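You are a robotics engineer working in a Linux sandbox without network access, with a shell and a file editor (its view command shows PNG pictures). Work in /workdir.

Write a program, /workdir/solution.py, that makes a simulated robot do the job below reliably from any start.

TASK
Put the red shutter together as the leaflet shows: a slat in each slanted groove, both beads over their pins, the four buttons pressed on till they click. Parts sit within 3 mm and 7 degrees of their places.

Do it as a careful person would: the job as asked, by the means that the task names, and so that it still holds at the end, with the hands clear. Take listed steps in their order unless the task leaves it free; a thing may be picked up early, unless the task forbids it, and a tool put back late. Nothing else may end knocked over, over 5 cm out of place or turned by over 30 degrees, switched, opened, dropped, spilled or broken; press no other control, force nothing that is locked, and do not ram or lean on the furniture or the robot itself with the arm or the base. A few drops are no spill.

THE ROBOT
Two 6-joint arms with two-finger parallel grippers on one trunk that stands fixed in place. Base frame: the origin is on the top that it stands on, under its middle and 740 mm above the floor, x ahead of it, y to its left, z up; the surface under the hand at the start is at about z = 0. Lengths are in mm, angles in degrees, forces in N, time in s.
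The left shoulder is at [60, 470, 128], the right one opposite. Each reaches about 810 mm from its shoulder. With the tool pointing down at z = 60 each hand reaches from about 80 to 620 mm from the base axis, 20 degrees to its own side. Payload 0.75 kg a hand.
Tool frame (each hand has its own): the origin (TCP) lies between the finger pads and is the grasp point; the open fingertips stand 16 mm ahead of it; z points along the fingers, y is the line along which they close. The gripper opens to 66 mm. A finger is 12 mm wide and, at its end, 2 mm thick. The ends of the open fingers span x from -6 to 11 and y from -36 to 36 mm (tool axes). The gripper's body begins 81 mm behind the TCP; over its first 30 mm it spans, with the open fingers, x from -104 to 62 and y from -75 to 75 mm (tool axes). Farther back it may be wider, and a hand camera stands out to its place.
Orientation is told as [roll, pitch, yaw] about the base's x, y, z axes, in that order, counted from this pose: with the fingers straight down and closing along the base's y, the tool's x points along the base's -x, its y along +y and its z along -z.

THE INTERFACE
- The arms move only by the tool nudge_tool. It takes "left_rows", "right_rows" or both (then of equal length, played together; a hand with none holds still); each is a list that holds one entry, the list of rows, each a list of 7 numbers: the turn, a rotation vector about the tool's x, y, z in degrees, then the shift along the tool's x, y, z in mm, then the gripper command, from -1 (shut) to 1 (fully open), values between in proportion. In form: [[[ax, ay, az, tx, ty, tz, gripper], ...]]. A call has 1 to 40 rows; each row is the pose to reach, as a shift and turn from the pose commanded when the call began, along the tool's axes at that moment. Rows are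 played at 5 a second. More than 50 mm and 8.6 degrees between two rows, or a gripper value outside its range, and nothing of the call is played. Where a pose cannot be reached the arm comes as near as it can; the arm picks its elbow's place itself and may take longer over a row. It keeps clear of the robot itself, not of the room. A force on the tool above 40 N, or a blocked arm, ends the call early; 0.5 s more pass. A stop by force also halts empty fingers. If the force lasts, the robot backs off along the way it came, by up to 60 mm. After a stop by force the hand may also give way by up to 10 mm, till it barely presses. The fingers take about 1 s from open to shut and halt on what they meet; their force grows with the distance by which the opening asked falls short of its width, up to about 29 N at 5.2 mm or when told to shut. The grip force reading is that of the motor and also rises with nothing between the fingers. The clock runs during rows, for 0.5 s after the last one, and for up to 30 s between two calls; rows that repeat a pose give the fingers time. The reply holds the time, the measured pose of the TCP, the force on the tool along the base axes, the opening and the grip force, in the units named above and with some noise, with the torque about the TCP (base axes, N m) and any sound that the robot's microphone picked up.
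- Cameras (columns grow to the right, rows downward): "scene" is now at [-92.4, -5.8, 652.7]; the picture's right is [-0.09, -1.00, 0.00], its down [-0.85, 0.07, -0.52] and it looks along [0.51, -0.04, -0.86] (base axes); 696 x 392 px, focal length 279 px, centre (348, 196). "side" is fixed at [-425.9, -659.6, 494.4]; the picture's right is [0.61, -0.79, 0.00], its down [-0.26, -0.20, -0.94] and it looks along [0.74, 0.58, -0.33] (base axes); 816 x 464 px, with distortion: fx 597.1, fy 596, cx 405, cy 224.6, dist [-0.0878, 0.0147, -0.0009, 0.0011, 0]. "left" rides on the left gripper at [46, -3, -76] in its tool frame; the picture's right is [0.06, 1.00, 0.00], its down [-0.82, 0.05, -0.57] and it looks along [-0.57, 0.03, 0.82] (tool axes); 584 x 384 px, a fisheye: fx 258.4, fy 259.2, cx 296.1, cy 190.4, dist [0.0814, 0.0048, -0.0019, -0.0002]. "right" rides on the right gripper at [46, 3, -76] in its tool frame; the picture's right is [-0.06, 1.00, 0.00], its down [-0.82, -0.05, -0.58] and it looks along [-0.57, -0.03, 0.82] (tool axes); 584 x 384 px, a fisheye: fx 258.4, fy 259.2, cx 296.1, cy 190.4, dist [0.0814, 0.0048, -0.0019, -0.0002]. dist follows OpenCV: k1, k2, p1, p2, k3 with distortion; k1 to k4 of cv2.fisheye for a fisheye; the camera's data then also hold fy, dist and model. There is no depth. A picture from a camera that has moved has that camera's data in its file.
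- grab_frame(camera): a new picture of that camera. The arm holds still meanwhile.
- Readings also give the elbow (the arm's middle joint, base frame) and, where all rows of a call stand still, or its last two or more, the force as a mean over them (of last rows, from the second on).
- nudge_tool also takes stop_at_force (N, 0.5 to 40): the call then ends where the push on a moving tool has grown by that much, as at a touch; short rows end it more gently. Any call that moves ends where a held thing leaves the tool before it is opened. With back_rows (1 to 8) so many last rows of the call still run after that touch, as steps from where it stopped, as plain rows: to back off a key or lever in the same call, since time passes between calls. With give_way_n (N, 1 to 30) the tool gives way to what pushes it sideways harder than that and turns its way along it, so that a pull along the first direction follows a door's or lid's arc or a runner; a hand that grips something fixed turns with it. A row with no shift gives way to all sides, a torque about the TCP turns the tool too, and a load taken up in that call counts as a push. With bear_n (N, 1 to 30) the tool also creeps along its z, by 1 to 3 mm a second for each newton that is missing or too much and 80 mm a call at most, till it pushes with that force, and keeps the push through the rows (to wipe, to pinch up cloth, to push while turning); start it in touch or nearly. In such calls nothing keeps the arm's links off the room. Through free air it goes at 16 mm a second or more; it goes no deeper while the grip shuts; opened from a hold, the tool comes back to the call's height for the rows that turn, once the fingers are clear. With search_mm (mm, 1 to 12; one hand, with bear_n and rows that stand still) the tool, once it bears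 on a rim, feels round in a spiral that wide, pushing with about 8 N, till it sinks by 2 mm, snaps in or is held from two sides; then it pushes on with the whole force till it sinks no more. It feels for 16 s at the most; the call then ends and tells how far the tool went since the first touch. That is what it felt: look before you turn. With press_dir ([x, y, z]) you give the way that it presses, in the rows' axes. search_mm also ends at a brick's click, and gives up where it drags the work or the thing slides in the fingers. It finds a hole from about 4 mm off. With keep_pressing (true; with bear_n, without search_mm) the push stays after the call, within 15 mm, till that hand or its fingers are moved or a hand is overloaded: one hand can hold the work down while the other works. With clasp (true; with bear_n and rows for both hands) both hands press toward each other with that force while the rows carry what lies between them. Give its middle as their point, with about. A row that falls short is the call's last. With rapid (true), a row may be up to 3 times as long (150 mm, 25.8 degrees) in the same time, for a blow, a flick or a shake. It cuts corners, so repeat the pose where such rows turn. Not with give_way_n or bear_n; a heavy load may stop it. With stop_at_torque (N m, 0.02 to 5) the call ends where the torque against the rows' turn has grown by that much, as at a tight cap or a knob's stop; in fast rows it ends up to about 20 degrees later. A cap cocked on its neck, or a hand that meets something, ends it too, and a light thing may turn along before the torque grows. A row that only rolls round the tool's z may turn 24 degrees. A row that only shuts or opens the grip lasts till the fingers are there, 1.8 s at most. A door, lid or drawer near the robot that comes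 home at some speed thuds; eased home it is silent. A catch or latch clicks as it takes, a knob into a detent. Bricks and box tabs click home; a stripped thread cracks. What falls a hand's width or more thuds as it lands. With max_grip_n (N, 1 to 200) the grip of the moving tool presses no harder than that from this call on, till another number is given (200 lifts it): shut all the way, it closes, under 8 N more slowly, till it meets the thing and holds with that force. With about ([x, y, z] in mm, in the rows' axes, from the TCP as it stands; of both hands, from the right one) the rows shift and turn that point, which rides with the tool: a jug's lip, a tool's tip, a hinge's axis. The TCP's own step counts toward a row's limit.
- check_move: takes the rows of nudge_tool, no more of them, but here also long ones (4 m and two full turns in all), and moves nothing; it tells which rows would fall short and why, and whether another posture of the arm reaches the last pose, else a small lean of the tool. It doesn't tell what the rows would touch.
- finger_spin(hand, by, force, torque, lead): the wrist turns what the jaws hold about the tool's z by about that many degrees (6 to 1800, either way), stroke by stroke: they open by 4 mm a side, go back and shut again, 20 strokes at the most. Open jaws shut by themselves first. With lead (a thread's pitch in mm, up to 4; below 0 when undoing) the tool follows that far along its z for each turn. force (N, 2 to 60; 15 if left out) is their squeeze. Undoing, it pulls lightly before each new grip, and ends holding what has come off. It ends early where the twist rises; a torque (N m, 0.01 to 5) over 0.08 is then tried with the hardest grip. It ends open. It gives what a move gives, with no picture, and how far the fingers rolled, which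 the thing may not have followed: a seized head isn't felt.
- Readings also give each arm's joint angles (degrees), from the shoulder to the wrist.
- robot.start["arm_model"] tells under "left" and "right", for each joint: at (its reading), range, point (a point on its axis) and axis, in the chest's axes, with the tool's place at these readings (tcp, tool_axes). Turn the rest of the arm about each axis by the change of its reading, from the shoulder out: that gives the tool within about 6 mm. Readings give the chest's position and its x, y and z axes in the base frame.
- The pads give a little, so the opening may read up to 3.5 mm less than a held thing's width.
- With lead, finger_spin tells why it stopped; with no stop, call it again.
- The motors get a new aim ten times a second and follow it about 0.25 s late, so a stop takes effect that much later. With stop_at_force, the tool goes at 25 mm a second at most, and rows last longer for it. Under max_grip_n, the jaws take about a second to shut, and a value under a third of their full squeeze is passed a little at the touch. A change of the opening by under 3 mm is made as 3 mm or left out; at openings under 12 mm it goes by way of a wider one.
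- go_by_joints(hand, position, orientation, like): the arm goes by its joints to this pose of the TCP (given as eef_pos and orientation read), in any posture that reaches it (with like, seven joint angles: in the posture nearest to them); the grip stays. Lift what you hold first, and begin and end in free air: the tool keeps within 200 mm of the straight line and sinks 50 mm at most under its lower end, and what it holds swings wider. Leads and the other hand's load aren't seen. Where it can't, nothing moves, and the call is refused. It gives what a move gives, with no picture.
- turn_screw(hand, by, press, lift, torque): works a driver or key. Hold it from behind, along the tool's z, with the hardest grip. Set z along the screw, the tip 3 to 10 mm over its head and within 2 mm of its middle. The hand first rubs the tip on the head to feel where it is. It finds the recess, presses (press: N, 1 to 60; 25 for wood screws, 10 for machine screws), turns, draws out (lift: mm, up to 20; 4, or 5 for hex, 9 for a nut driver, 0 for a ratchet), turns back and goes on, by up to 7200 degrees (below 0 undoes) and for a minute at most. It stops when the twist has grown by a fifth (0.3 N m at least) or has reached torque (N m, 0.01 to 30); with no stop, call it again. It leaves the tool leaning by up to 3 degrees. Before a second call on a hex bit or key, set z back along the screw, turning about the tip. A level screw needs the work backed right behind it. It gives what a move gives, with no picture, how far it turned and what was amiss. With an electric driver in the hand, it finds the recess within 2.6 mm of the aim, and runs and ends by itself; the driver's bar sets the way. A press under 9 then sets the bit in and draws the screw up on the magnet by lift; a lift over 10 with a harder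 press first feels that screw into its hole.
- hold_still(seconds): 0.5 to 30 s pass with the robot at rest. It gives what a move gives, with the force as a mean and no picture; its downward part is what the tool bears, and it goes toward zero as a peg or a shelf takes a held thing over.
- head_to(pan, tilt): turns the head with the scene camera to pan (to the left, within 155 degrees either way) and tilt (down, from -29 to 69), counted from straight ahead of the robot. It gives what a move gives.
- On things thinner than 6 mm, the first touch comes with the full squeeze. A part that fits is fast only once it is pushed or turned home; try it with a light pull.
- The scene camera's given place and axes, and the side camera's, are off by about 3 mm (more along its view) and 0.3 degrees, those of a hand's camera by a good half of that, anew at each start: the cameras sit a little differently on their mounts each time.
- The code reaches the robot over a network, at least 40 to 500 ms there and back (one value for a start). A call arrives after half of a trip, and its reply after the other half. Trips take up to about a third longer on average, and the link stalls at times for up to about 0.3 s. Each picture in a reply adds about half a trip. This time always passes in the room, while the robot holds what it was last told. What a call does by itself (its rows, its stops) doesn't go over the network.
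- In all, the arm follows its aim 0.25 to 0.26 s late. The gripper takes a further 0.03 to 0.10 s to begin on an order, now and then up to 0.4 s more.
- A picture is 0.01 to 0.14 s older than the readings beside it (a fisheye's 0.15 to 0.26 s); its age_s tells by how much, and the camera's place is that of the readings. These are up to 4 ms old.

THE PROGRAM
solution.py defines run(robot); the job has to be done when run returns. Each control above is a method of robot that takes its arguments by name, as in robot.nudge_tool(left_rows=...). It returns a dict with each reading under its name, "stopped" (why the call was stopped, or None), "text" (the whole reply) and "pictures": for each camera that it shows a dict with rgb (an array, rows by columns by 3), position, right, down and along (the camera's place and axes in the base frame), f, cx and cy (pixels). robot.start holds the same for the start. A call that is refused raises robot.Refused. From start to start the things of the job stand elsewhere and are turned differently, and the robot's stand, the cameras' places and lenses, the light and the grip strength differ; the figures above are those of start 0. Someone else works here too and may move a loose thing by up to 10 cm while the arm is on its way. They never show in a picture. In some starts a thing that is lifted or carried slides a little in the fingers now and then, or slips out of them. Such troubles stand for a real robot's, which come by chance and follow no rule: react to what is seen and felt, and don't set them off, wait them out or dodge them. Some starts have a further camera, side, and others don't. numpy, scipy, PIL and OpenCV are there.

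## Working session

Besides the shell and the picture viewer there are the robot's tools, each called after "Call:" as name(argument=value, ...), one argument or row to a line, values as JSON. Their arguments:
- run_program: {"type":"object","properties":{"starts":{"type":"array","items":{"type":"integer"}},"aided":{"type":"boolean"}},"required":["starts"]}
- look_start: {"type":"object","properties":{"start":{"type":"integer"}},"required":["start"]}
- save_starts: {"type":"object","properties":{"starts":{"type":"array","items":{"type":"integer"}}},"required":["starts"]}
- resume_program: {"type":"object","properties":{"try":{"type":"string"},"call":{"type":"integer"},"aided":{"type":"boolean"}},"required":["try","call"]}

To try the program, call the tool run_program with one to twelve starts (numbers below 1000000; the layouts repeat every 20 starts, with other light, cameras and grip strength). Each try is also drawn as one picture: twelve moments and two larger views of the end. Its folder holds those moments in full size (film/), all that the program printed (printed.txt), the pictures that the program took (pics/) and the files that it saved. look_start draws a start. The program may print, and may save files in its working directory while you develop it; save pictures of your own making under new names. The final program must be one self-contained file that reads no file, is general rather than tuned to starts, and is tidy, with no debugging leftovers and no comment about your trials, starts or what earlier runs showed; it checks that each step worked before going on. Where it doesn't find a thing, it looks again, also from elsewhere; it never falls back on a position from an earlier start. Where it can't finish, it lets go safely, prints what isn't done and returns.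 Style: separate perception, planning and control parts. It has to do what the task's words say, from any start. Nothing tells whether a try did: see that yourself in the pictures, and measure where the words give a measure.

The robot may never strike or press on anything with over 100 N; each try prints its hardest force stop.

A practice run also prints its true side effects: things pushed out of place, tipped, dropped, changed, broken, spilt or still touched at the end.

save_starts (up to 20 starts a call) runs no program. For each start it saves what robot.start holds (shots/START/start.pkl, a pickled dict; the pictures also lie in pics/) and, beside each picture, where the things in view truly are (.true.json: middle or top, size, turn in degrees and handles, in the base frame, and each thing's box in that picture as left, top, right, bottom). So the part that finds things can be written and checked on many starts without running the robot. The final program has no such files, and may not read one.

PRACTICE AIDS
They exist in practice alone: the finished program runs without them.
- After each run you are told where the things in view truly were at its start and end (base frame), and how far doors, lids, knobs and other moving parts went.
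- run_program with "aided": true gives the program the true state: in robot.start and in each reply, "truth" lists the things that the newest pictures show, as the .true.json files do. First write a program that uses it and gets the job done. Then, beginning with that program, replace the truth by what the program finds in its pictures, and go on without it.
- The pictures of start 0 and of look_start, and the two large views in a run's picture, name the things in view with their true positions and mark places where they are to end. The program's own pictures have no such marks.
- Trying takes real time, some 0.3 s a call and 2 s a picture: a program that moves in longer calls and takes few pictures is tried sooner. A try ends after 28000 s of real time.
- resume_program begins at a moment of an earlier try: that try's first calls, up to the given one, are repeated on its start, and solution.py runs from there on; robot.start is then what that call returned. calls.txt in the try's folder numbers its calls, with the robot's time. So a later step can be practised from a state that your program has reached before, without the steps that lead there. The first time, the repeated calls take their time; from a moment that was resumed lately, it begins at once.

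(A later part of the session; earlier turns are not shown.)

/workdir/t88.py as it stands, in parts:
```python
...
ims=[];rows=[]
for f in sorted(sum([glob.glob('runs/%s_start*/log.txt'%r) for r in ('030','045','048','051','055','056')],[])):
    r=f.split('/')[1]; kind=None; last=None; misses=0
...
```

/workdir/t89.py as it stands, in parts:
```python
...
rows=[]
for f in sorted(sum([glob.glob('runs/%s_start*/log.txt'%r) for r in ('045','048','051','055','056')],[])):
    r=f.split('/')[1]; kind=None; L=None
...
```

Call:
run_program(
  starts=[148,149,150,151,152,153,154,155,156,157,158,159],
)

```text
start 148: the program ran to its end; ended at 1065 s after 440 calls; force stops 0; side effects: none; picture: runs/058_start148/film.png
truly, at the start (base frame, mm): shutter slat middle [365.0, 456.0, 24.0], turned 0.0 degrees; shutter slat middle [352.0, 425.0, 24.0], turned 0.0 degrees; shutter slat middle [340.0, 393.0, 24.0], turned 0.0 degrees; shutter slat middle [327.0, 362.0, 24.0], turned 0.0 degrees; shutter slat middle [315.0, 330.0, 24.0], turned 0.0 degrees; shutter slat middle [428.0, -268.0, 24.0], turned -90.0 degrees; shutter slat middle [439.0, -300.0, 24.0], turned -90.0 degrees; shutter slat middle [450.0, -332.0, 24.0], turned -90.0 degrees; shutter slat middle [461.0, -364.0, 24.0], turned -90.0 degrees; cover bead middle [202.0, -100.0, 17.0], turned -88.0 degrees; cover bead middle [251.0, -98.0, 17.0], turned -88.0 degrees; wooden button middle [130.0, 303.0, 8.0], turned 20.0 degrees; wooden button middle [267.0, 252.0, 8.0], turned 12.0 degrees; wooden button middle [257.0, 178.0, 8.0], turned -23.0 degrees; wooden button middle [153.0, -317.0, 8.0], turned -65.0 degrees; red shutter frame middle [390.0, 20.0, 40.0], turned -90.0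 degrees
truly, at the end (base frame, mm): shutter slat middle [389.0, 175.0, 32.0], turned 90.0 degrees; shutter slat middle [390.0, 143.0, 32.0], turned 90.0 degrees; shutter slat middle [389.0, 77.0, 32.0], turned -90.0 degrees; shutter slat middle [390.0, 43.0, 32.0], turned -90.0 degrees; shutter slat middle [390.0, 109.0, 32.0], turned -90.0 degrees; shutter slat middle [390.0, -22.0, 32.0], turned 90.0 degrees; shutter slat middle [390.0, -88.0, 32.0], turned 90.0 degrees; shutter slat middle [390.0, -56.0, 32.0], turned 90.0 degrees; shutter slat middle [389.0, 11.0, 32.0], turned 90.0 degrees; cover bead middle [476.0, 20.0, 56.0], turned -90.0 degrees; cover bead middle [303.0, 20.0, 56.0], turned -90.0 degrees; wooden button middle [304.0, 150.0, 68.0], turned 5.0 degrees; wooden button middle [476.0, 150.0, 68.0], turned 12.0 degrees; wooden button middle [476.0, -110.0, 68.0], turned -35.0 degrees; wooden button middle [304.0, -110.0, 68.0], turned -62.0 degrees; slat comb middle [340.0, 393.0, 9.0], turned -111.0 degrees
Setback: a button is not where it was.

start 149: the program ran to its end; ended at 1015 s after 480 calls; force stops 0; side effects: none; picture: runs/058_start149/film.png
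truly, at the start (base frame, mm): shutter slat middle [372.0, 379.0, 24.0], turned 0.0 degrees; shutter slat middle [375.0, 345.0, 24.0], turned 0.0 degrees; shutter slat middle [379.0, 311.0, 24.0], turned 0.0 degrees; shutter slat middle [382.0, 278.0, 24.0], turned 0.0 degrees; shutter slat middle [385.0, 244.0, 24.0], turned 0.0 degrees; shutter slat middle [425.0, -316.0, 24.0], turned 0.0 degrees; shutter slat middle [441.0, -346.0, 24.0], turned 0.0 degrees; shutter slat middle [457.0, -375.0, 24.0], turned 0.0 degrees; shutter slat middle [474.0, -405.0, 24.0], turned 0.0 degrees; cover bead middle [156.0, -66.0, 17.0], turned -91.0 degrees; cover bead middle [205.0, -67.0, 17.0], turned -91.0 degrees; wooden button middle [83.0, 126.0, 8.0], turned 13.0 degrees; wooden button middle [221.0, 281.0, 8.0], turned 124.0 degrees; wooden button middle [73.0, -91.0, 8.0], turned -157.0 degrees; wooden button middle [248.0, -359.0, 8.0], turned 60.0 degrees; red shutter frame middle [340.0, -30.0, 40.0], turned -90.0 degrees
truly, at the end (base frame, mm): shutter slat middle [341.0, -5.0, 32.0], turned -90.0 degrees; shutter slat middle [340.0, 27.0, 32.0], turned -90.0 degrees; shutter slat middle [340.0, 60.0, 32.0], turned -90.0 degrees; shutter slat middle [340.0, 127.0, 32.0], turned 90.0 degrees; shutter slat middle [341.0, 94.0, 32.0], turned -90.0 degrees; shutter slat middle [341.0, -137.0, 32.0], turned 90.0 degrees; shutter slat middle [341.0, -105.0, 32.0], turned 90.0 degrees; shutter slat middle [340.0, -71.0, 32.0], turned 90.0 degrees; shutter slat middle [341.0, -38.0, 32.0], turned 90.0 degrees; cover bead middle [426.0, -29.0, 56.0], turned -90.0 degrees; cover bead middle [255.0, -30.0, 56.0], turned -90.0 degrees; wooden button middle [426.0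, 101.0, 68.0], turned 59.0 degrees; wooden button middle [254.0, 101.0, 68.0], turned 92.0 degrees; wooden button middle [427.0, -159.0, 68.0], turned 161.0 degrees; wooden button middle [255.0, -159.0, 68.0], turned 94.0 degrees; slat comb middle [378.0, 313.0, 9.0], turned -84.0 degrees
Setback: a slat missed its seat.
Setback: a bead missed its seat.
Setback: a button missed its seat.

start 150: the program ran to its end; ended at 947 s after 429 calls; force stops 0; side effects: none; picture: runs/058_start150/film.png
truly, at the start (base frame, mm): shutter slat middle [391.0, 371.0, 24.0], turned -90.0 degrees; shutter slat middle [395.0, 337.0, 24.0], turned -90.0 degrees; shutter slat middle [400.0, 303.0, 24.0], turned -90.0 degrees; shutter slat middle [404.0, 269.0, 24.0], turned -90.0 degrees; shutter slat middle [408.0, 236.0, 24.0], turned -90.0 degrees; shutter slat middle [419.0, -322.0, 24.0], turned -90.0 degrees; shutter slat middle [416.0, -356.0, 24.0], turned -90.0 degrees; shutter slat middle [413.0, -390.0, 24.0], turned -90.0 degrees; shutter slat middle [410.0, -424.0, 24.0], turned -90.0 degrees; cover bead middle [139.0, -5.0, 17.0], turned -94.0 degrees; cover bead middle [188.0, -8.0, 17.0], turned -94.0 degrees; wooden button middle [199.0, 289.0, 8.0], turned 19.0 degrees; wooden button middle [138.0, 288.0, 8.0], turned 146.0 degrees; wooden button middle [77.0, -140.0, 8.0], turned -92.0 degrees; wooden button middle [75.0, -266.0, 8.0], turned -74.0 degrees; red shutter frame middle [340.0, -30.0, 40.0], turned -90.0 degrees
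truly, at the end (base frame, mm): shutter slat middle [340.0, -6.0, 32.0], turned -90.0 degrees; shutter slat middle [340.0, 27.0, 32.0], turned -90.0 degrees; shutter slat middle [340.0, 60.0, 32.0], turned -90.0 degrees; shutter slat middle [340.0, 93.0, 32.0], turned -90.0 degrees; shutter slat middle [339.0, 126.0, 32.0], turned 90.0 degrees; shutter slat middle [340.0, -39.0, 32.0], turned 90.0 degrees; shutter slat middle [340.0, -72.0, 32.0], turned 90.0 degrees; shutter slat middle [341.0, -105.0, 32.0], turned 90.0 degrees; shutter slat middle [340.0, -138.0, 32.0], turned 90.0 degrees; cover bead middle [426.0, -30.0, 56.0], turned -90.0 degrees; cover bead middle [254.0, -31.0, 56.0], turned -90.0 degrees; wooden button middle [254.0, 100.0, 68.0], turned 10.0 degrees; wooden button middle [426.0, 100.0, 68.0], turned 164.0 degrees; wooden button middle [426.0, -160.0, 68.0], turned -131.0 degrees; wooden button middle [254.0, -160.0, 68.0], turned -94.0 degrees; slat comb middle [415.0, -373.0, 9.0], turned -95.0 degrees

start 151: the program ran to its end; ended at 982 s after 439 calls; force stops 0; side effects: none; picture: runs/058_start151/film.png
truly, at the start (base frame, mm): shutter slat middle [412.0, 331.0, 24.0], turned -90.0 degrees; shutter slat middle [424.0, 299.0, 24.0], turned -90.0 degrees; shutter slat middle [435.0, 267.0, 24.0], turned -90.0 degrees; shutter slat middle [447.0, 235.0, 24.0], turned -90.0 degrees; shutter slat middle [458.0, 203.0, 24.0], turned -90.0 degrees; shutter slat middle [406.0, -329.0, 24.0], turned -90.0 degrees; shutter slat middle [401.0, -363.0, 24.0], turned -90.0 degrees; shutter slat middle [396.0, -397.0, 24.0], turned -90.0 degrees; shutter slat middle [390.0, -430.0, 24.0], turned -90.0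 degrees; cover bead middle [203.0, -96.0, 17.0], turned -90.0 degrees; cover bead middle [252.0, -96.0, 17.0], turned -90.0 degrees; wooden button middle [189.0, 166.0, 8.0], turned -131.0 degrees; wooden button middle [209.0, 228.0, 8.0], turned 176.0 degrees; wooden button middle [267.0, -520.0, 8.0], turned -67.0 degrees; wooden button middle [267.0, -415.0, 8.0], turned -179.0 degrees; red shutter frame middle [390.0, -80.0, 40.0], turned -90.0 degrees
truly, at the end (base frame, mm): shutter slat middle [389.0, -56.0, 32.0], turned -90.0 degrees; shutter slat middle [389.0, 43.0, 32.0], turned -90.0 degrees; shutter slat middle [390.0, 76.0, 32.0], turned -90.0 degrees; shutter slat middle [389.0, 10.0, 32.0], turned -90.0 degrees; shutter slat middle [389.0, -23.0, 32.0], turned -90.0 degrees; shutter slat middle [389.0, -89.0, 32.0], turned 90.0 degrees; shutter slat middle [390.0, -122.0, 32.0], turned 90.0 degrees; shutter slat middle [389.0, -155.0, 32.0], turned 90.0 degrees; shutter slat middle [389.0, -188.0, 32.0], turned 90.0 degrees; cover bead middle [475.0, -81.0, 56.0], turned -90.0 degrees; cover bead middle [304.0, -80.0, 56.0], turned -90.0 degrees; wooden button middle [475.0, 50.0, 68.0], turned -132.0 degrees; wooden button middle [303.0, 50.0, 68.0], turned 178.0 degrees; wooden button middle [303.0, -210.0, 68.0], turned 8.0 degrees; wooden button middle [475.0, -210.0, 68.0], turned -158.0 degrees; slat comb middle [398.0, -380.0, 9.0], turned -99.0 degrees

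start 152: the program ran to its end; ended at 1013 s after 458 calls; force stops 0; side effects: none; picture: runs/058_start152/film.png
truly, at the start (base frame, mm): shutter slat middle [283.0, 305.0, 24.0], turned -106.0 degrees; shutter slat middle [288.0, 272.0, 24.0], turned -90.0 degrees; shutter slat middle [292.0, 238.0, 24.0], turned -106.0 degrees; shutter slat middle [297.0, 204.0, 24.0], turned -90.0 degrees; shutter slat middle [301.0, 170.0, 24.0], turned -90.0 degrees; shutter slat middle [353.0, -362.0, 24.0], turned -63.0 degrees; shutter slat middle [374.0, -388.0, 24.0], turned -63.0 degrees; shutter slat middle [395.0, -415.0, 24.0], turned -63.0 degrees; shutter slat middle [416.0, -442.0, 24.0], turned -63.0 degrees; cover bead middle [205.0, -125.0, 17.0], turned -92.0 degrees; cover bead middle [254.0, -127.0, 17.0], turned -92.0 degrees; wooden button middle [461.0, 287.0, 8.0], turned -34.0 degrees; wooden button middle [263.0, 403.0, 8.0], turned 146.0 degrees; wooden button middle [192.0, -338.0, 8.0], turned -102.0 degrees; wooden button middle [119.0, -261.0, 8.0], turned -2.0 degrees; red shutter frame middle [390.0, -80.0, 40.0], turned -90.0 degrees
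truly, at the end (base frame, mm): shutter slat middle [389.0, -56.0, 32.0], turned -90.0 degrees; shutter slat middle [390.0, -23.0, 32.0], turned -90.0 degrees; shutter slat middle [390.0, -89.0, 32.0], turned -90.0 degrees; shutter slat middle [390.0, 43.0, 32.0], turned -90.0 degrees; shutter slat middle [390.0, 10.0, 32.0], turned -90.0 degrees; shutter slat middle [390.0, -155.0, 32.0], turned 90.0 degrees; shutter slat middle [389.0, -122.0, 32.0], turned 90.0 degrees; shutter slat middle [390.0, -188.0, 32.0], turned 90.0 degrees; shutter slat middle [390.0, 76.0, 32.0], turned 90.0 degrees; cover bead middle [304.0, -80.0, 56.0], turned -90.0 degrees; cover bead middle [475.0, -80.0, 56.0], turned -90.0 degrees; wooden button middle [476.0, 50.0, 68.0], turned -54.0 degrees; wooden button middle [304.0, 50.0, 68.0], turned 104.0 degrees; wooden button middle [304.0, -210.0, 68.0], turned -102.0 degrees; wooden button middle [476.0, -210.0, 68.0], turned -41.0 degrees; slat comb middle [386.0, -404.0, 9.0], turned -52.0 degrees

start 153: the program ran to its end; ended at 1154 s after 485 calls; force stops 0; side effects: none; picture: runs/058_start153/film.png
truly, at the start (base frame, mm): shutter slat middle [316.0, 356.0, 24.0], turned -90.0 degrees; shutter slat middle [314.0, 322.0, 24.0], turned -90.0 degrees; shutter slat middle [312.0, 288.0, 24.0], turned -90.0 degrees; shutter slat middle [310.0, 254.0, 24.0], turned -90.0 degrees; shutter slat middle [308.0, 220.0, 24.0], turned -90.0 degrees; shutter slat middle [466.0, -321.0, 24.0], turned -90.0 degrees; shutter slat middle [463.0, -355.0, 24.0], turned -90.0 degrees; shutter slat middle [461.0, -388.0, 24.0], turned -90.0 degrees; shutter slat middle [458.0, -422.0, 24.0], turned -90.0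 degrees; cover bead middle [187.0, -88.0, 17.0], turned -97.0 degrees; cover bead middle [236.0, -94.0, 17.0], turned -97.0 degrees; wooden button middle [186.0, 282.0, 8.0], turned 161.0 degrees; wooden button middle [291.0, 452.0, 8.0], turned -151.0 degrees; wooden button middle [253.0, -312.0, 8.0], turned -169.0 degrees; wooden button middle [115.0, -365.0, 8.0], turned 146.0 degrees; slat comb middle [312.0, 288.0, 9.0], turned -94.0 degrees
truly, at the end (base frame, mm): shutter slat middle [390.0, -6.0, 32.0], turned -90.0 degrees; shutter slat middle [390.0, 27.0, 32.0], turned -90.0 degrees; shutter slat middle [391.0, 60.0, 32.0], turned -90.0 degrees; shutter slat middle [391.0, 93.0, 32.0], turned -90.0 degrees; shutter slat middle [390.0, 126.0, 32.0], turned -90.0 degrees; shutter slat middle [390.0, -38.0, 32.0], turned 90.0 degrees; shutter slat middle [390.0, -71.0, 32.0], turned 90.0 degrees; shutter slat middle [390.0, -104.0, 32.0], turned 90.0 degrees; shutter slat middle [390.0, -137.0, 32.0], turned 90.0 degrees; cover bead middle [476.0, -30.0, 56.0], turned -90.0 degrees; cover bead middle [305.0, -30.0, 56.0], turned -90.0 degrees; wooden button middle [305.0, 101.0, 68.0], turned 160.0 degrees; wooden button middle [477.0, 101.0, 68.0], turned -84.0 degrees; wooden button middle [476.0, -159.0, 68.0], turned -168.0 degrees; wooden button middle [304.0, -159.0, 68.0], turned 127.0 degrees; slat comb middle [312.0, 286.0, 9.0], turned -94.0 degrees
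Setback: a button was not gripped.

start 154: the program ran to its end; ended at 996 s after 447 calls; force stops 0; side effects: none; picture: runs/058_start154/film.png
truly, at the start (base frame, mm): shutter slat middle [270.0, 445.0, 24.0], turned -90.0 degrees; shutter slat middle [267.0, 411.0, 24.0], turned -90.0 degrees; shutter slat middle [264.0, 377.0, 24.0], turned -90.0 degrees; shutter slat middle [261.0, 343.0, 24.0], turned -90.0 degrees; shutter slat middle [258.0, 309.0, 24.0], turned -90.0 degrees; shutter slat middle [381.0, -246.0, 24.0], turned -90.0 degrees; shutter slat middle [378.0, -280.0, 24.0], turned -90.0 degrees; shutter slat middle [374.0, -314.0, 24.0], turned -90.0 degrees; shutter slat middle [370.0, -348.0, 24.0], turned -90.0 degrees; cover bead middle [190.0, 82.0, 17.0], turned -94.0 degrees; cover bead middle [239.0, 78.0, 17.0], turned -94.0 degrees; wooden button middle [431.0, 422.0, 8.0], turned 52.0 degrees; wooden button middle [102.0, 230.0, 8.0], turned -30.0 degrees; wooden button middle [258.0, -399.0, 8.0], turned 2.0 degrees; wooden button middle [250.0, -177.0, 8.0], turned 177.0 degrees; slat comb middle [376.0, -297.0, 9.0], turned -96.0 degrees
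truly, at the end (base frame, mm): shutter slat middle [390.0, 44.0, 32.0], turned -90.0 degrees; shutter slat middle [390.0, 77.0, 32.0], turned -90.0 degrees; shutter slat middle [390.0, 110.0, 32.0], turned -90.0 degrees; shutter slat middle [390.0, 176.0, 32.0], turned 90.0 degrees; shutter slat middle [390.0, 143.0, 32.0], turned 90.0 degrees; shutter slat middle [390.0, 11.0, 32.0], turned 90.0 degrees; shutter slat middle [390.0, -22.0, 32.0], turned 90.0 degrees; shutter slat middle [391.0, -55.0, 32.0], turned 90.0 degrees; shutter slat middle [391.0, -88.0, 32.0], turned 90.0 degrees; cover bead middle [476.0, 21.0, 56.0], turned -90.0 degrees; cover bead middle [304.0, 20.0, 56.0], turned -90.0 degrees; wooden button middle [476.0, 150.0, 68.0], turned 33.0 degrees; wooden button middle [304.0, 150.0, 68.0], turned -4.0 degrees; wooden button middle [305.0, -110.0, 68.0], turned 41.0 degrees; wooden button middle [477.0, -110.0, 68.0], turned 178.0 degrees; slat comb middle [264.0, 375.0, 9.0], turned -96.0 degrees

start 155: the program ran to its end; ended at 993 s after 444 calls; force stops 0; side effects: none; picture: runs/058_start155/film.png
truly, at the start (base frame, mm): shutter slat middle [302.0, 303.0, 24.0], turned -90.0 degrees; shutter slat middle [299.0, 270.0, 24.0], turned -90.0 degrees; shutter slat middle [296.0, 236.0, 24.0], turned -90.0 degrees; shutter slat middle [293.0, 202.0, 24.0], turned -90.0 degrees; shutter slat middle [290.0, 168.0, 24.0], turned -90.0 degrees; shutter slat middle [428.0, -365.0, 24.0], turned 0.0 degrees; shutter slat middle [430.0, -399.0, 24.0], turned 0.0 degrees; shutter slat middle [433.0, -433.0, 24.0], turned 0.0 degrees; shutter slat middle [436.0, -467.0, 24.0], turned 0.0 degrees; cover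 bead middle [157.0, -99.0, 17.0], turned -95.0 degrees; cover bead middle [206.0, -103.0, 17.0], turned -95.0 degrees; wooden button middle [330.0, 392.0, 8.0], turned -113.0 degrees; wooden button middle [243.0, 411.0, 8.0], turned 36.0 degrees; wooden button middle [253.0, -540.0, 8.0], turned 108.0 degrees; wooden button middle [271.0, -334.0, 8.0], turned 141.0 degrees; slat comb middle [296.0, 236.0, 9.0], turned -95.0 degrees
truly, at the end (base frame, mm): shutter slat middle [389.0, -56.0, 32.0], turned -90.0 degrees; shutter slat middle [389.0, -23.0, 32.0], turned -90.0 degrees; shutter slat middle [389.0, 10.0, 32.0], turned -90.0 degrees; shutter slat middle [390.0, 43.0, 32.0], turned -90.0 degrees; shutter slat middle [390.0, 76.0, 32.0], turned -90.0 degrees; shutter slat middle [389.0, -89.0, 32.0], turned 90.0 degrees; shutter slat middle [390.0, -122.0, 32.0], turned 90.0 degrees; shutter slat middle [390.0, -155.0, 32.0], turned 90.0 degrees; shutter slat middle [389.0, -188.0, 32.0], turned 90.0 degrees; cover bead middle [475.0, -81.0, 56.0], turned -90.0 degrees; cover bead middle [303.0, -79.0, 56.0], turned -90.0 degrees; wooden button middle [476.0, 50.0, 68.0], turned -172.0 degrees; wooden button middle [304.0, 50.0, 68.0], turned 0.0 degrees; wooden button middle [476.0, -210.0, 68.0], turned 159.0 degrees; wooden button middle [304.0, -210.0, 68.0], turned 157.0 degrees; slat comb middle [431.0, -416.0, 9.0], turned -86.0 degrees

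start 156: the program ran to its end; ended at 983 s after 467 calls; force stops 0; side effects: none; picture: runs/058_start156/film.png
truly, at the start (base frame, mm): shutter slat middle [451.0, 407.0, 24.0], turned -90.0 degrees; shutter slat middle [450.0, 374.0, 24.0], turned -90.0 degrees; shutter slat middle [450.0, 340.0, 24.0], turned -90.0 degrees; shutter slat middle [449.0, 306.0, 24.0], turned -90.0 degrees; shutter slat middle [449.0, 272.0, 24.0], turned -90.0 degrees; shutter slat middle [356.0, -237.0, 24.0], turned -90.0 degrees; shutter slat middle [353.0, -271.0, 24.0], turned -90.0 degrees; shutter slat middle [351.0, -305.0, 24.0], turned -90.0 degrees; shutter slat middle [348.0, -339.0, 24.0], turned -90.0 degrees; cover bead middle [156.0, -26.0, 17.0], turned -85.0 degrees; cover bead middle [205.0, -22.0, 17.0], turned -85.0 degrees; wooden button middle [140.0, 206.0, 8.0], turned -92.0 degrees; wooden button middle [264.0, 454.0, 8.0], turned -168.0 degrees; wooden button middle [460.0, -400.0, 8.0], turned -31.0 degrees; wooden button middle [125.0, -303.0, 8.0], turned 171.0 degrees; slat comb middle [352.0, -288.0, 9.0], turned -94.0 degrees
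truly, at the end (base frame, mm): shutter slat middle [389.0, 43.0, 32.0], turned -90.0 degrees; shutter slat middle [389.0, 76.0, 32.0], turned -90.0 degrees; shutter slat middle [389.0, 109.0, 32.0], turned -90.0 degrees; shutter slat middle [390.0, 142.0, 32.0], turned 90.0 degrees; shutter slat middle [390.0, 175.0, 32.0], turned 90.0 degrees; shutter slat middle [389.0, 10.0, 32.0], turned 90.0 degrees; shutter slat middle [389.0, -23.0, 32.0], turned 90.0 degrees; shutter slat middle [389.0, -56.0, 32.0], turned 90.0 degrees; shutter slat middle [389.0, -89.0, 32.0], turned 90.0 degrees; cover bead middle [303.0, 20.0, 56.0], turned -90.0 degrees; cover bead middle [475.0, 20.0, 56.0], turned -90.0 degrees; wooden button middle [304.0, 150.0, 68.0], turned -73.0 degrees; wooden button middle [476.0, 150.0, 68.0], turned 157.0 degrees; wooden button middle [303.0, -110.0, 68.0], turned 29.0 degrees; wooden button middle [475.0, -110.0, 68.0], turned 153.0 degrees; slat comb middle [352.0, -289.0, 9.0], turned -94.0 degrees
Setback: a button missed its seat.

start 157: the program ran to its end; ended at 938 s after 436 calls; force stops 0; side effects: none; picture: runs/058_start157/film.png
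truly, at the start (base frame, mm): shutter slat middle [464.0, 342.0, 24.0], turned 0.0 degrees; shutter slat middle [470.0, 309.0, 24.0], turned 0.0 degrees; shutter slat middle [476.0, 275.0, 24.0], turned 0.0 degrees; shutter slat middle [482.0, 242.0, 24.0], turned 0.0 degrees; shutter slat middle [489.0, 208.0, 24.0], turned 0.0 degrees; shutter slat middle [465.0, -379.0, 24.0], turned 0.0 degrees; shutter slat middle [446.0, -407.0, 24.0], turned 0.0 degrees; shutter slat middle [426.0, -435.0, 24.0], turned 0.0 degrees; shutter slat middle [407.0, -463.0, 24.0], turned 0.0 degrees; cover bead middle [169.0, -105.0, 17.0], turned -91.0 degrees; cover bead middle [218.0, -106.0, 17.0], turned -91.0 degrees; wooden button middle [249.0, 100.0, 8.0], turned -165.0 degrees; wooden button middle [283.0, 404.0, 8.0], turned 144.0 degrees; wooden button middle [192.0, -313.0, 8.0], turned -161.0 degrees; wooden button middle [248.0, -401.0, 8.0], turned 91.0 degrees; red shutter frame middle [390.0, -80.0, 40.0], turned -90.0 degrees
truly, at the end (base frame, mm): shutter slat middle [390.0, -55.0, 32.0], turned -90.0 degrees; shutter slat middle [391.0, -22.0, 32.0], turned -90.0 degrees; shutter slat middle [390.0, 11.0, 32.0], turned -90.0 degrees; shutter slat middle [390.0, 44.0, 32.0], turned -90.0 degrees; shutter slat middle [390.0, 77.0, 32.0], turned -90.0 degrees; shutter slat middle [391.0, -88.0, 32.0], turned 90.0 degrees; shutter slat middle [391.0, -121.0, 32.0], turned 90.0 degrees; shutter slat middle [391.0, -154.0, 32.0], turned 90.0 degrees; shutter slat middle [390.0, -187.0, 32.0], turned 90.0 degrees; cover bead middle [477.0, -79.0, 56.0], turned -90.0 degrees; cover bead middle [304.0, -79.0, 56.0], turned -90.0 degrees; wooden button middle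 [476.0, 51.0, 68.0], turned -157.0 degrees; wooden button middle [304.0, 51.0, 68.0], turned 97.0 degrees; wooden button middle [305.0, -209.0, 68.0], turned -162.0 degrees; wooden button middle [477.0, -209.0, 68.0], turned 111.0 degrees; slat comb middle [436.0, -421.0, 9.0], turned -125.0 degrees

start 158: the program ran to its end; ended at 994 s after 446 calls; force stops 0; side effects: none; picture: runs/058_start158/film.png
truly, at the start (base frame, mm): shutter slat middle [381.0, 301.0, 24.0], turned -90.0 degrees; shutter slat middle [375.0, 268.0, 24.0], turned -90.0 degrees; shutter slat middle [370.0, 234.0, 24.0], turned -90.0 degrees; shutter slat middle [364.0, 201.0, 24.0], turned -90.0 degrees; shutter slat middle [358.0, 167.0, 24.0], turned -90.0 degrees; shutter slat middle [489.0, -355.0, 24.0], turned -90.0 degrees; shutter slat middle [491.0, -389.0, 24.0], turned -90.0 degrees; shutter slat middle [493.0, -423.0, 24.0], turned -90.0 degrees; shutter slat middle [496.0, -457.0, 24.0], turned -90.0 degrees; cover bead middle [205.0, -110.0, 17.0], turned -92.0 degrees; cover bead middle [254.0, -111.0, 17.0], turned -92.0 degrees; wooden button middle [153.0, 160.0, 8.0], turned -87.0 degrees; wooden button middle [191.0, 388.0, 8.0], turned 74.0 degrees; wooden button middle [291.0, -430.0, 8.0], turned -86.0 degrees; wooden button middle [246.0, -470.0, 8.0], turned 137.0 degrees; red shutter frame middle [390.0, -80.0, 40.0], turned -90.0 degrees
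truly, at the end (base frame, mm): shutter slat middle [390.0, -56.0, 32.0], turned -90.0 degrees; shutter slat middle [390.0, -23.0, 32.0], turned -90.0 degrees; shutter slat middle [390.0, 43.0, 32.0], turned -90.0 degrees; shutter slat middle [390.0, 10.0, 32.0], turned -90.0 degrees; shutter slat middle [390.0, 76.0, 32.0], turned -90.0 degrees; shutter slat middle [390.0, -155.0, 32.0], turned 90.0 degrees; shutter slat middle [390.0, -122.0, 32.0], turned 90.0 degrees; shutter slat middle [390.0, -89.0, 32.0], turned 90.0 degrees; shutter slat middle [390.0, -188.0, 32.0], turned 90.0 degrees; cover bead middle [304.0, -79.0, 56.0], turned -90.0 degrees; cover bead middle [476.0, -80.0, 56.0], turned -90.0 degrees; wooden button middle [304.0, 50.0, 68.0], turned -67.0 degrees; wooden button middle [476.0, 51.0, 68.0], turned -68.0 degrees; wooden button middle [304.0, -210.0, 68.0], turned -45.0 degrees; wooden button middle [476.0, -209.0, 68.0], turned 178.0 degrees; slat comb middle [493.0, -407.0, 9.0], turned -87.0 degrees

start 159: the program ran to its end; ended at 930 s after 435 calls; force stops 0; side effects: none; picture: runs/058_start159/film.png
truly, at the start (base frame, mm): shutter slat middle [309.0, 403.0, 24.0], turned -127.0 degrees; shutter slat middle [328.0, 376.0, 24.0], turned -127.0 degrees; shutter slat middle [348.0, 348.0, 24.0], turned -127.0 degrees; shutter slat middle [368.0, 320.0, 24.0], turned -127.0 degrees; shutter slat middle [388.0, 292.0, 24.0], turned -127.0 degrees; shutter slat middle [239.0, -266.0, 24.0], turned -90.0 degrees; shutter slat middle [250.0, -298.0, 24.0], turned -90.0 degrees; shutter slat middle [260.0, -330.0, 24.0], turned -90.0 degrees; shutter slat middle [271.0, -363.0, 24.0], turned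 -90.0 degrees; cover bead middle [190.0, -22.0, 17.0], turned -91.0 degrees; cover bead middle [239.0, -22.0, 17.0], turned -91.0 degrees; wooden button middle [78.0, 219.0, 8.0], turned 90.0 degrees; wooden button middle [190.0, 254.0, 8.0], turned 77.0 degrees; wooden button middle [88.0, -90.0, 8.0], turned -64.0 degrees; wooden button middle [440.0, -281.0, 8.0], turned 27.0 degrees; red shutter frame middle [390.0, 20.0, 40.0], turned -90.0 degrees
truly, at the end (base frame, mm): shutter slat middle [390.0, 44.0, 32.0], turned -90.0 degrees; shutter slat middle [390.0, 77.0, 32.0], turned -90.0 degrees; shutter slat middle [391.0, 110.0, 32.0], turned -90.0 degrees; shutter slat middle [390.0, 143.0, 32.0], turned 90.0 degrees; shutter slat middle [390.0, 176.0, 32.0], turned 90.0 degrees; shutter slat middle [390.0, -22.0, 32.0], turned 90.0 degrees; shutter slat middle [390.0, 11.0, 32.0], turned 90.0 degrees; shutter slat middle [390.0, -55.0, 32.0], turned 90.0 degrees; shutter slat middle [390.0, -88.0, 32.0], turned 90.0 degrees; cover bead middle [304.0, 21.0, 56.0], turned -90.0 degrees; cover bead middle [476.0, 21.0, 56.0], turned -90.0 degrees; wooden button middle [304.0, 150.0, 68.0], turned 108.0 degrees; wooden button middle [476.0, 150.0, 68.0], turned 96.0 degrees; wooden button middle [304.0, -110.0, 68.0], turned -86.0 degrees; wooden button middle [476.0, -110.0, 68.0], turned 39.0 degrees; slat comb middle [347.0, 349.0, 9.0], turned -55.0 degrees
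```

```bash
cd /workdir; for k in 149 156; do echo == $k; grep -B8 "missed its seat" runs/058_start$k/log.txt | cut -c1-170; done; sed -i "s/('045','048','051','055','056')/sys.argv[1:]/" t89.py; python3 t89.py 058; sed -i "s/('030','045','048','051','055','056')/sys.argv[1:]/" t88.py; python3 t88.py 058
```

```text
== 149
   p23 seated -0.2 451/0.97 52/0.85 
c67 p23 TAKE slat [ 437. -345.   24.] -> [  0. -76.  32.] right 0 t=176
   p25 held d [ 0.4 -0.  -0.1 -0.  -0.  -0.1] 85/0.96/0.98 
   stand d -0.8 calls 2 F [-5.6, -7.2, 6.3]
   p26 held d [ 0.  -0.1  0.2 -0.   0.3  0.1] 78/0.90/0.93 
   above [ 1.3  0.7 47.6  0.2 -0.4 -0.2] right
   p27 stage [ 1.5  0.8 35.   0.3 -3.6  0.4] F [-4.2, -5.1, 2.1] d [-0.1  0.2 -1.9  0.  -3.4 -0.3] 70/0.68/0.92 78/0.87 80/0.88/0.90 
   MISS
Setback: a slat missed its seat.
--
   p77 stage [ 0.1 -0.  19.3  0.  -0.3  0. ] F [5.5, -10.9, -0.2] d [-0.1  0.  -0.2  0.  -0.2 -0.1] 61/0.90 
   last [ 0.1 -0.  19.3  0.  -0.3  0. ] F [5.5, -10.9, -0.2]
   p78 seated -1.1 252/0.93 46/0.96 
c296 p78 TAKE bead [152. -66.  16.] -> [86.  0. 56.] left 0 t=642
   p80 held d [-0.  -0.5 -0.6 -0.   0.2  0.3] 199/0.88 198/0.88 185/0.80 183/0.78 181/0.79 177/0.73 
   above [ 2.2  1.2 27.5  0.4 -0.6 -0.1] left
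   p81 stage [ 1.1  1.5 20.1  0.4  0.2  0.1] F [-3.5, 5.0, 9.5] d [ 0.3  0.2  1.  -0.   0.8 -0.1] 191/0.88 191/0.89 183/0.84 185/0.86 170/0.77 168/0.73 
   MISS
Setback: a bead missed its seat.
--
c369 p93 TAKE button [ 80. 127.   8.] -> [ 86. 130.  68.] left 0 t=790
   stand d 0.3 calls 2 F [1.9, -0.9, 12.6]
   p95 held d [ 0.  0. -0.  0.  0.  0.] 33/0.89 
   above [-0.3  0.3 14.2 -0.2 -0.1 -0. ] left
   coax [ 1.9 -0.4  7.4] -> [0.3 0.2 4.4] [9.5, -9.0, 1.9]
   coax [0.3 0.2 4.4] -> [0.6 0.2 6. ] [-6.8, 5.9, -1.9]
   p96 stage [ 0.5  0.1  6.  -0.1 -0.2  0.1] F [-6.8, 5.9, -1.9] d [ 0.1 -0.1 -0.  -0.   0.1 -0. ] 33/0.92 
   MISS
Setback: a button missed its seat.
== 156
c327 p85 TAKE button [ 126. -300.    8.] -> [  86. -130.   68.] right 0 t=700
   stand d 0.6 calls 2 F [3.9, 3.4, 7.0]
   p87 held d [-0.2 -0.1 -0.   0.   0.  -0. ] 27/0.81 
   above [-0.  -0.3 14.  -0.2  0.2 -0.2] right
   coax [0.8 0.9 7.7] -> [-0.9  0.2  4.5] [2.1, 4.1, -1.7]
   coax [-0.9  0.2  4.5] -> [-0.8 -0.2  7.7] [-5.9, -4.8, -1.4]
   p88 stage [-0.8 -0.2  7.7  0.1  0.2  0. ] F [-5.9, -4.8, -1.4] d [-0.  0. -0. -0.  0.  0.] 24/0.83 
   MISS
Setback: a button missed its seat.
50 out angle [-96.12  -9.57  -4.54  -1.69   3.92   9.38 135.48]
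058_start148 right (86.0, -130.0) ang   -4 above [-0.2  0.4] stuck [1.4 0.7] 7.0 1 
058_start149 left (86.0, 130.0) ang   -4 above [-0.3  0.3] stuck [ 1.9 -0.3] 7.4 1 MISS
058_start149 left (-86.0, 130.0) ang   -2 above [0.4 0. ] stuck [ 2.8 -0.3] 7.0 1 
058_start151 right (86.0, -130.0) ang   -5 above [0.4 0.8] stuck [ 1.7 -0.4] 6.4 1 
058_start151 right (-86.0, -130.0) ang   -9 above [0.1 0.1] stuck [1.6 0.9] 5.2 1 
058_start155 right (-86.0, -130.0) ang    7 above [ 0.3 -0.2] stuck [ 1.9 -0. ] 5.4 1 
058_start156 right (86.0, -130.0) ang   -2 above [ 0.  -0.3] stuck [0.8 0.9] 7.7 1 MISS
058_start156 right (86.0, -130.0) ang   -2 above [-0.3 -0. ] stuck [0.9 0. ] 7.9 2 
058_start157 left (86.0, 130.0) ang   -5 above [0.1 0.1] stuck [1.9 1.1] 6.3 2 
left 86 13 11 above [-0.07 -0.16] in [ 0.12 -0.11] [0.3 0.3]
left -86 12 11 above [-0.15 -0.02] in [ 0.19 -0.23] [0.41 0.4 ]
right 86 13 9 above [ 0.13 -0.07] in [0.49 0.1 ] [0.36 0.31]
right -86 12 10 above [ 0.22 -0.13] in [0.39 0.22] [0.42 0.33]
058_start149 81 left 86. 0 model [ 1.1  1.5 20.1  0.1] pin in hole [-1.1 -1.2]
left 86. 4 pin [0.49 0.39] [0.09 0.22] model [-0.35 -0.1 ] [0.36 0.27]
left -86. 8 pin [0.6  0.36] [0.42 0.44] model [-0.05  0.04] [0.26 0.57]
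right 86. 7 pin [ 0.25 -0.61] [0.24 0.23] model [-0.17  0.  ] [0.36 0.28]
right -86. 4 pin [0.48 0.07] [0.42 0.43] model [ 0.15 -0.35] [0.27 0.27]
```

```bash
cd /workdir && ls && wc -l src/*.py && grep -n "def coax" -A48 src/h_job.py
```

```text
bak
base_dev.py
bt.py
cl.py
cs.py
cz.py
dev.py
dry.py
e1.py
e2.py
e3.py
e4.py
ed.py
exp1.py
exp10.py
exp11.py
exp12.py
exp13.py
exp14.py
exp15.py
exp15a.py
exp16.py
exp17.py
exp18.py
exp19.py
exp2.py
exp20.py
exp21.py
exp3.py
exp4.py
exp5.py
exp6.py
exp7.py
exp8.py
exp9.py
fuzz.py
geo.py
hooks.py
kin1.py
lint.py
meas1.py
meas2.py
mk.sh
mkres.py
off.py
pics
plot.py
replay.py
res.py
runs
s1.py
s10.py
s11.py
s2.py
s3.py
s4.py
s5.py
s6.py
s7.py
s8.py
s9.py
sheet.py
shots
smoke.py
solution.py
src
start0
t1.py
t10.py
t11.py
t12.py
t13.py
t14.py
t15.py
t16.py
t17.py
t18.py
t19.py
t2.py
t20.py
t21.py
t22.py
t23.py
t24.py
t25.py
t26.py
t27.py
t28.py
t29.py
t3.py
t30.py
t31.py
t32.py
t33.py
t34.py
t35.py
t36.py
t37.py
t38.py
t4.py
t40.py
t41.py
t42.py
t43.py
t44.py
t45.py
t46.py
t47.py
t48.py
t49.py
t5.py
t50.py
t51.py
t52.py
t53.py
t54.py
t55.py
t56.py
t57.py
t58.py
t59.py
t6.py
t60.py
t61.py
t62.py
t63.py
t64.py
t65.py
t66.py
t67.py
t7.py
t70.py
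t71.py
t72.py
t73.py
t74.py
t75.py
t76.py
t77.py
t78.py
t79.py
t8.py
t80.py
t81.py
t82.py
t83.py
t84.py
t85.py
t86.py
t87.py
t88.py
t89.py
t9.py
truth.py
v
x_click.py
   17 src/00_head.py
  126 src/a_geometry.py
   41 src/b_parts.py
  198 src/c_vision.py
   54 src/d_shapes.py
   96 src/d_x_search.py
  227 src/d_y_bench.py
  150 src/e_kinematics.py
  140 src/f_planning.py
  224 src/f_z_plans.py
  168 src/g_arm.py
  494 src/h_job.py
 1935 total
336:    def coax(arm, place):
337-        """Bears on a button while it sticks on the point of its pin: now toward its seat, now straight down.
338-
339-        Then it eases off, since a click that comes while a picture is taken is not heard."""
340-        for share, force in COAXES:
341-            middle = (arm.place() @ arm.held)[:3, 3]
342-            way = place[:3, 3] - middle
343-            if way[2] > -4.5 or not arm.push(middle, force * (share * unit(way * [1, 1, 0]) - Z)):
344-                break
345-        arm.push(place[:3, 3], np.zeros(3))
346-
347-    def insert(self, arm, seat):
348-        """Lowers the held part into its seat, or takes it up again if it misses. Tells whether it went in."""
349-        fitting, self.link.clicked = FITTINGS[arm.part.kind], False
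350-        place = self.sight(arm, seat, fitting) @ pose(X * fitting.aim[0] + TRIES[self.misses % len(TRIES)])
351-        place = shifted(place, fitting.aim[1] * unit((arm.chain.shoulder - place[:3, 3]) * [1, 1, 0]))
352-        self.line_up(arm, lifted(place, fitting.above), fitting)
353-        for height, limit in fitting.stages:
354-            self.straight(arm, lifted(place, height) @ inv(arm.held), pace=4, free=False)
355-            if arm.part.kind == "button":
356-                self.coax(arm, place)
357-            unseen = not self.bench.see_held(arm, arm.look()) and arm.part.kind == "slat"
358-            heights = fitting.offsets(place, arm.place() @ arm.held)[:, 2]
359-            if unseen or heights.max() > limit:
360-                self.straight(arm, shifted(arm.place(), place[:3, 2] * (fitting.above + 9 - heights.min())), free=False)
361-                return False
362-        return True
363-
364-    def press(self, arm, part, tool, forces):
365-        """Presses on a part's top with the shut fingertips, turned as in that pose, ever harder till it clicks."""
366-        up, height = part.place[:3, 2], SIZES[part.kind][2]
367-        tip = apply(tool, (2 - np.clip(40 * tool[:3, 0] @ up, -5, 5), 0, 16))
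368-        top = part.place[:3, 3] + up * height / 2
369-        arm.grip(0)
370-        self.straight(arm, shifted(tool, top - tip + up * height), shifted(tool, top - tip + up * 5))
371-        self.straight(arm, shifted(tool, top - tip), pace=3, free=False)
372-        touch, aside = apply(inv(arm.place()), top), PRESSES[(self.tries - 1) % len(PRESSES)]
373-        for force in forces:
374-            slid = norm(np.cross(apply(arm.place(), touch) - top, up))
375-            if self.link.clicked or slid > 4 or not arm.push(top, force * (aside - up)):
376-                break
377-        self.straight(arm, shifted(arm.place(), up * 40), free=False)
378-
379-    def inspect(self, arm, part, tool):
380-        """Looks from over where a part was let go, again and again unless it is seen to be down in its seat.
381-
382-        Gives how high it was seen to stand at the least, with its pose in the seat's axes; or None."""
383-        sights = []
384-        for distance in (45, 90, 25):
```

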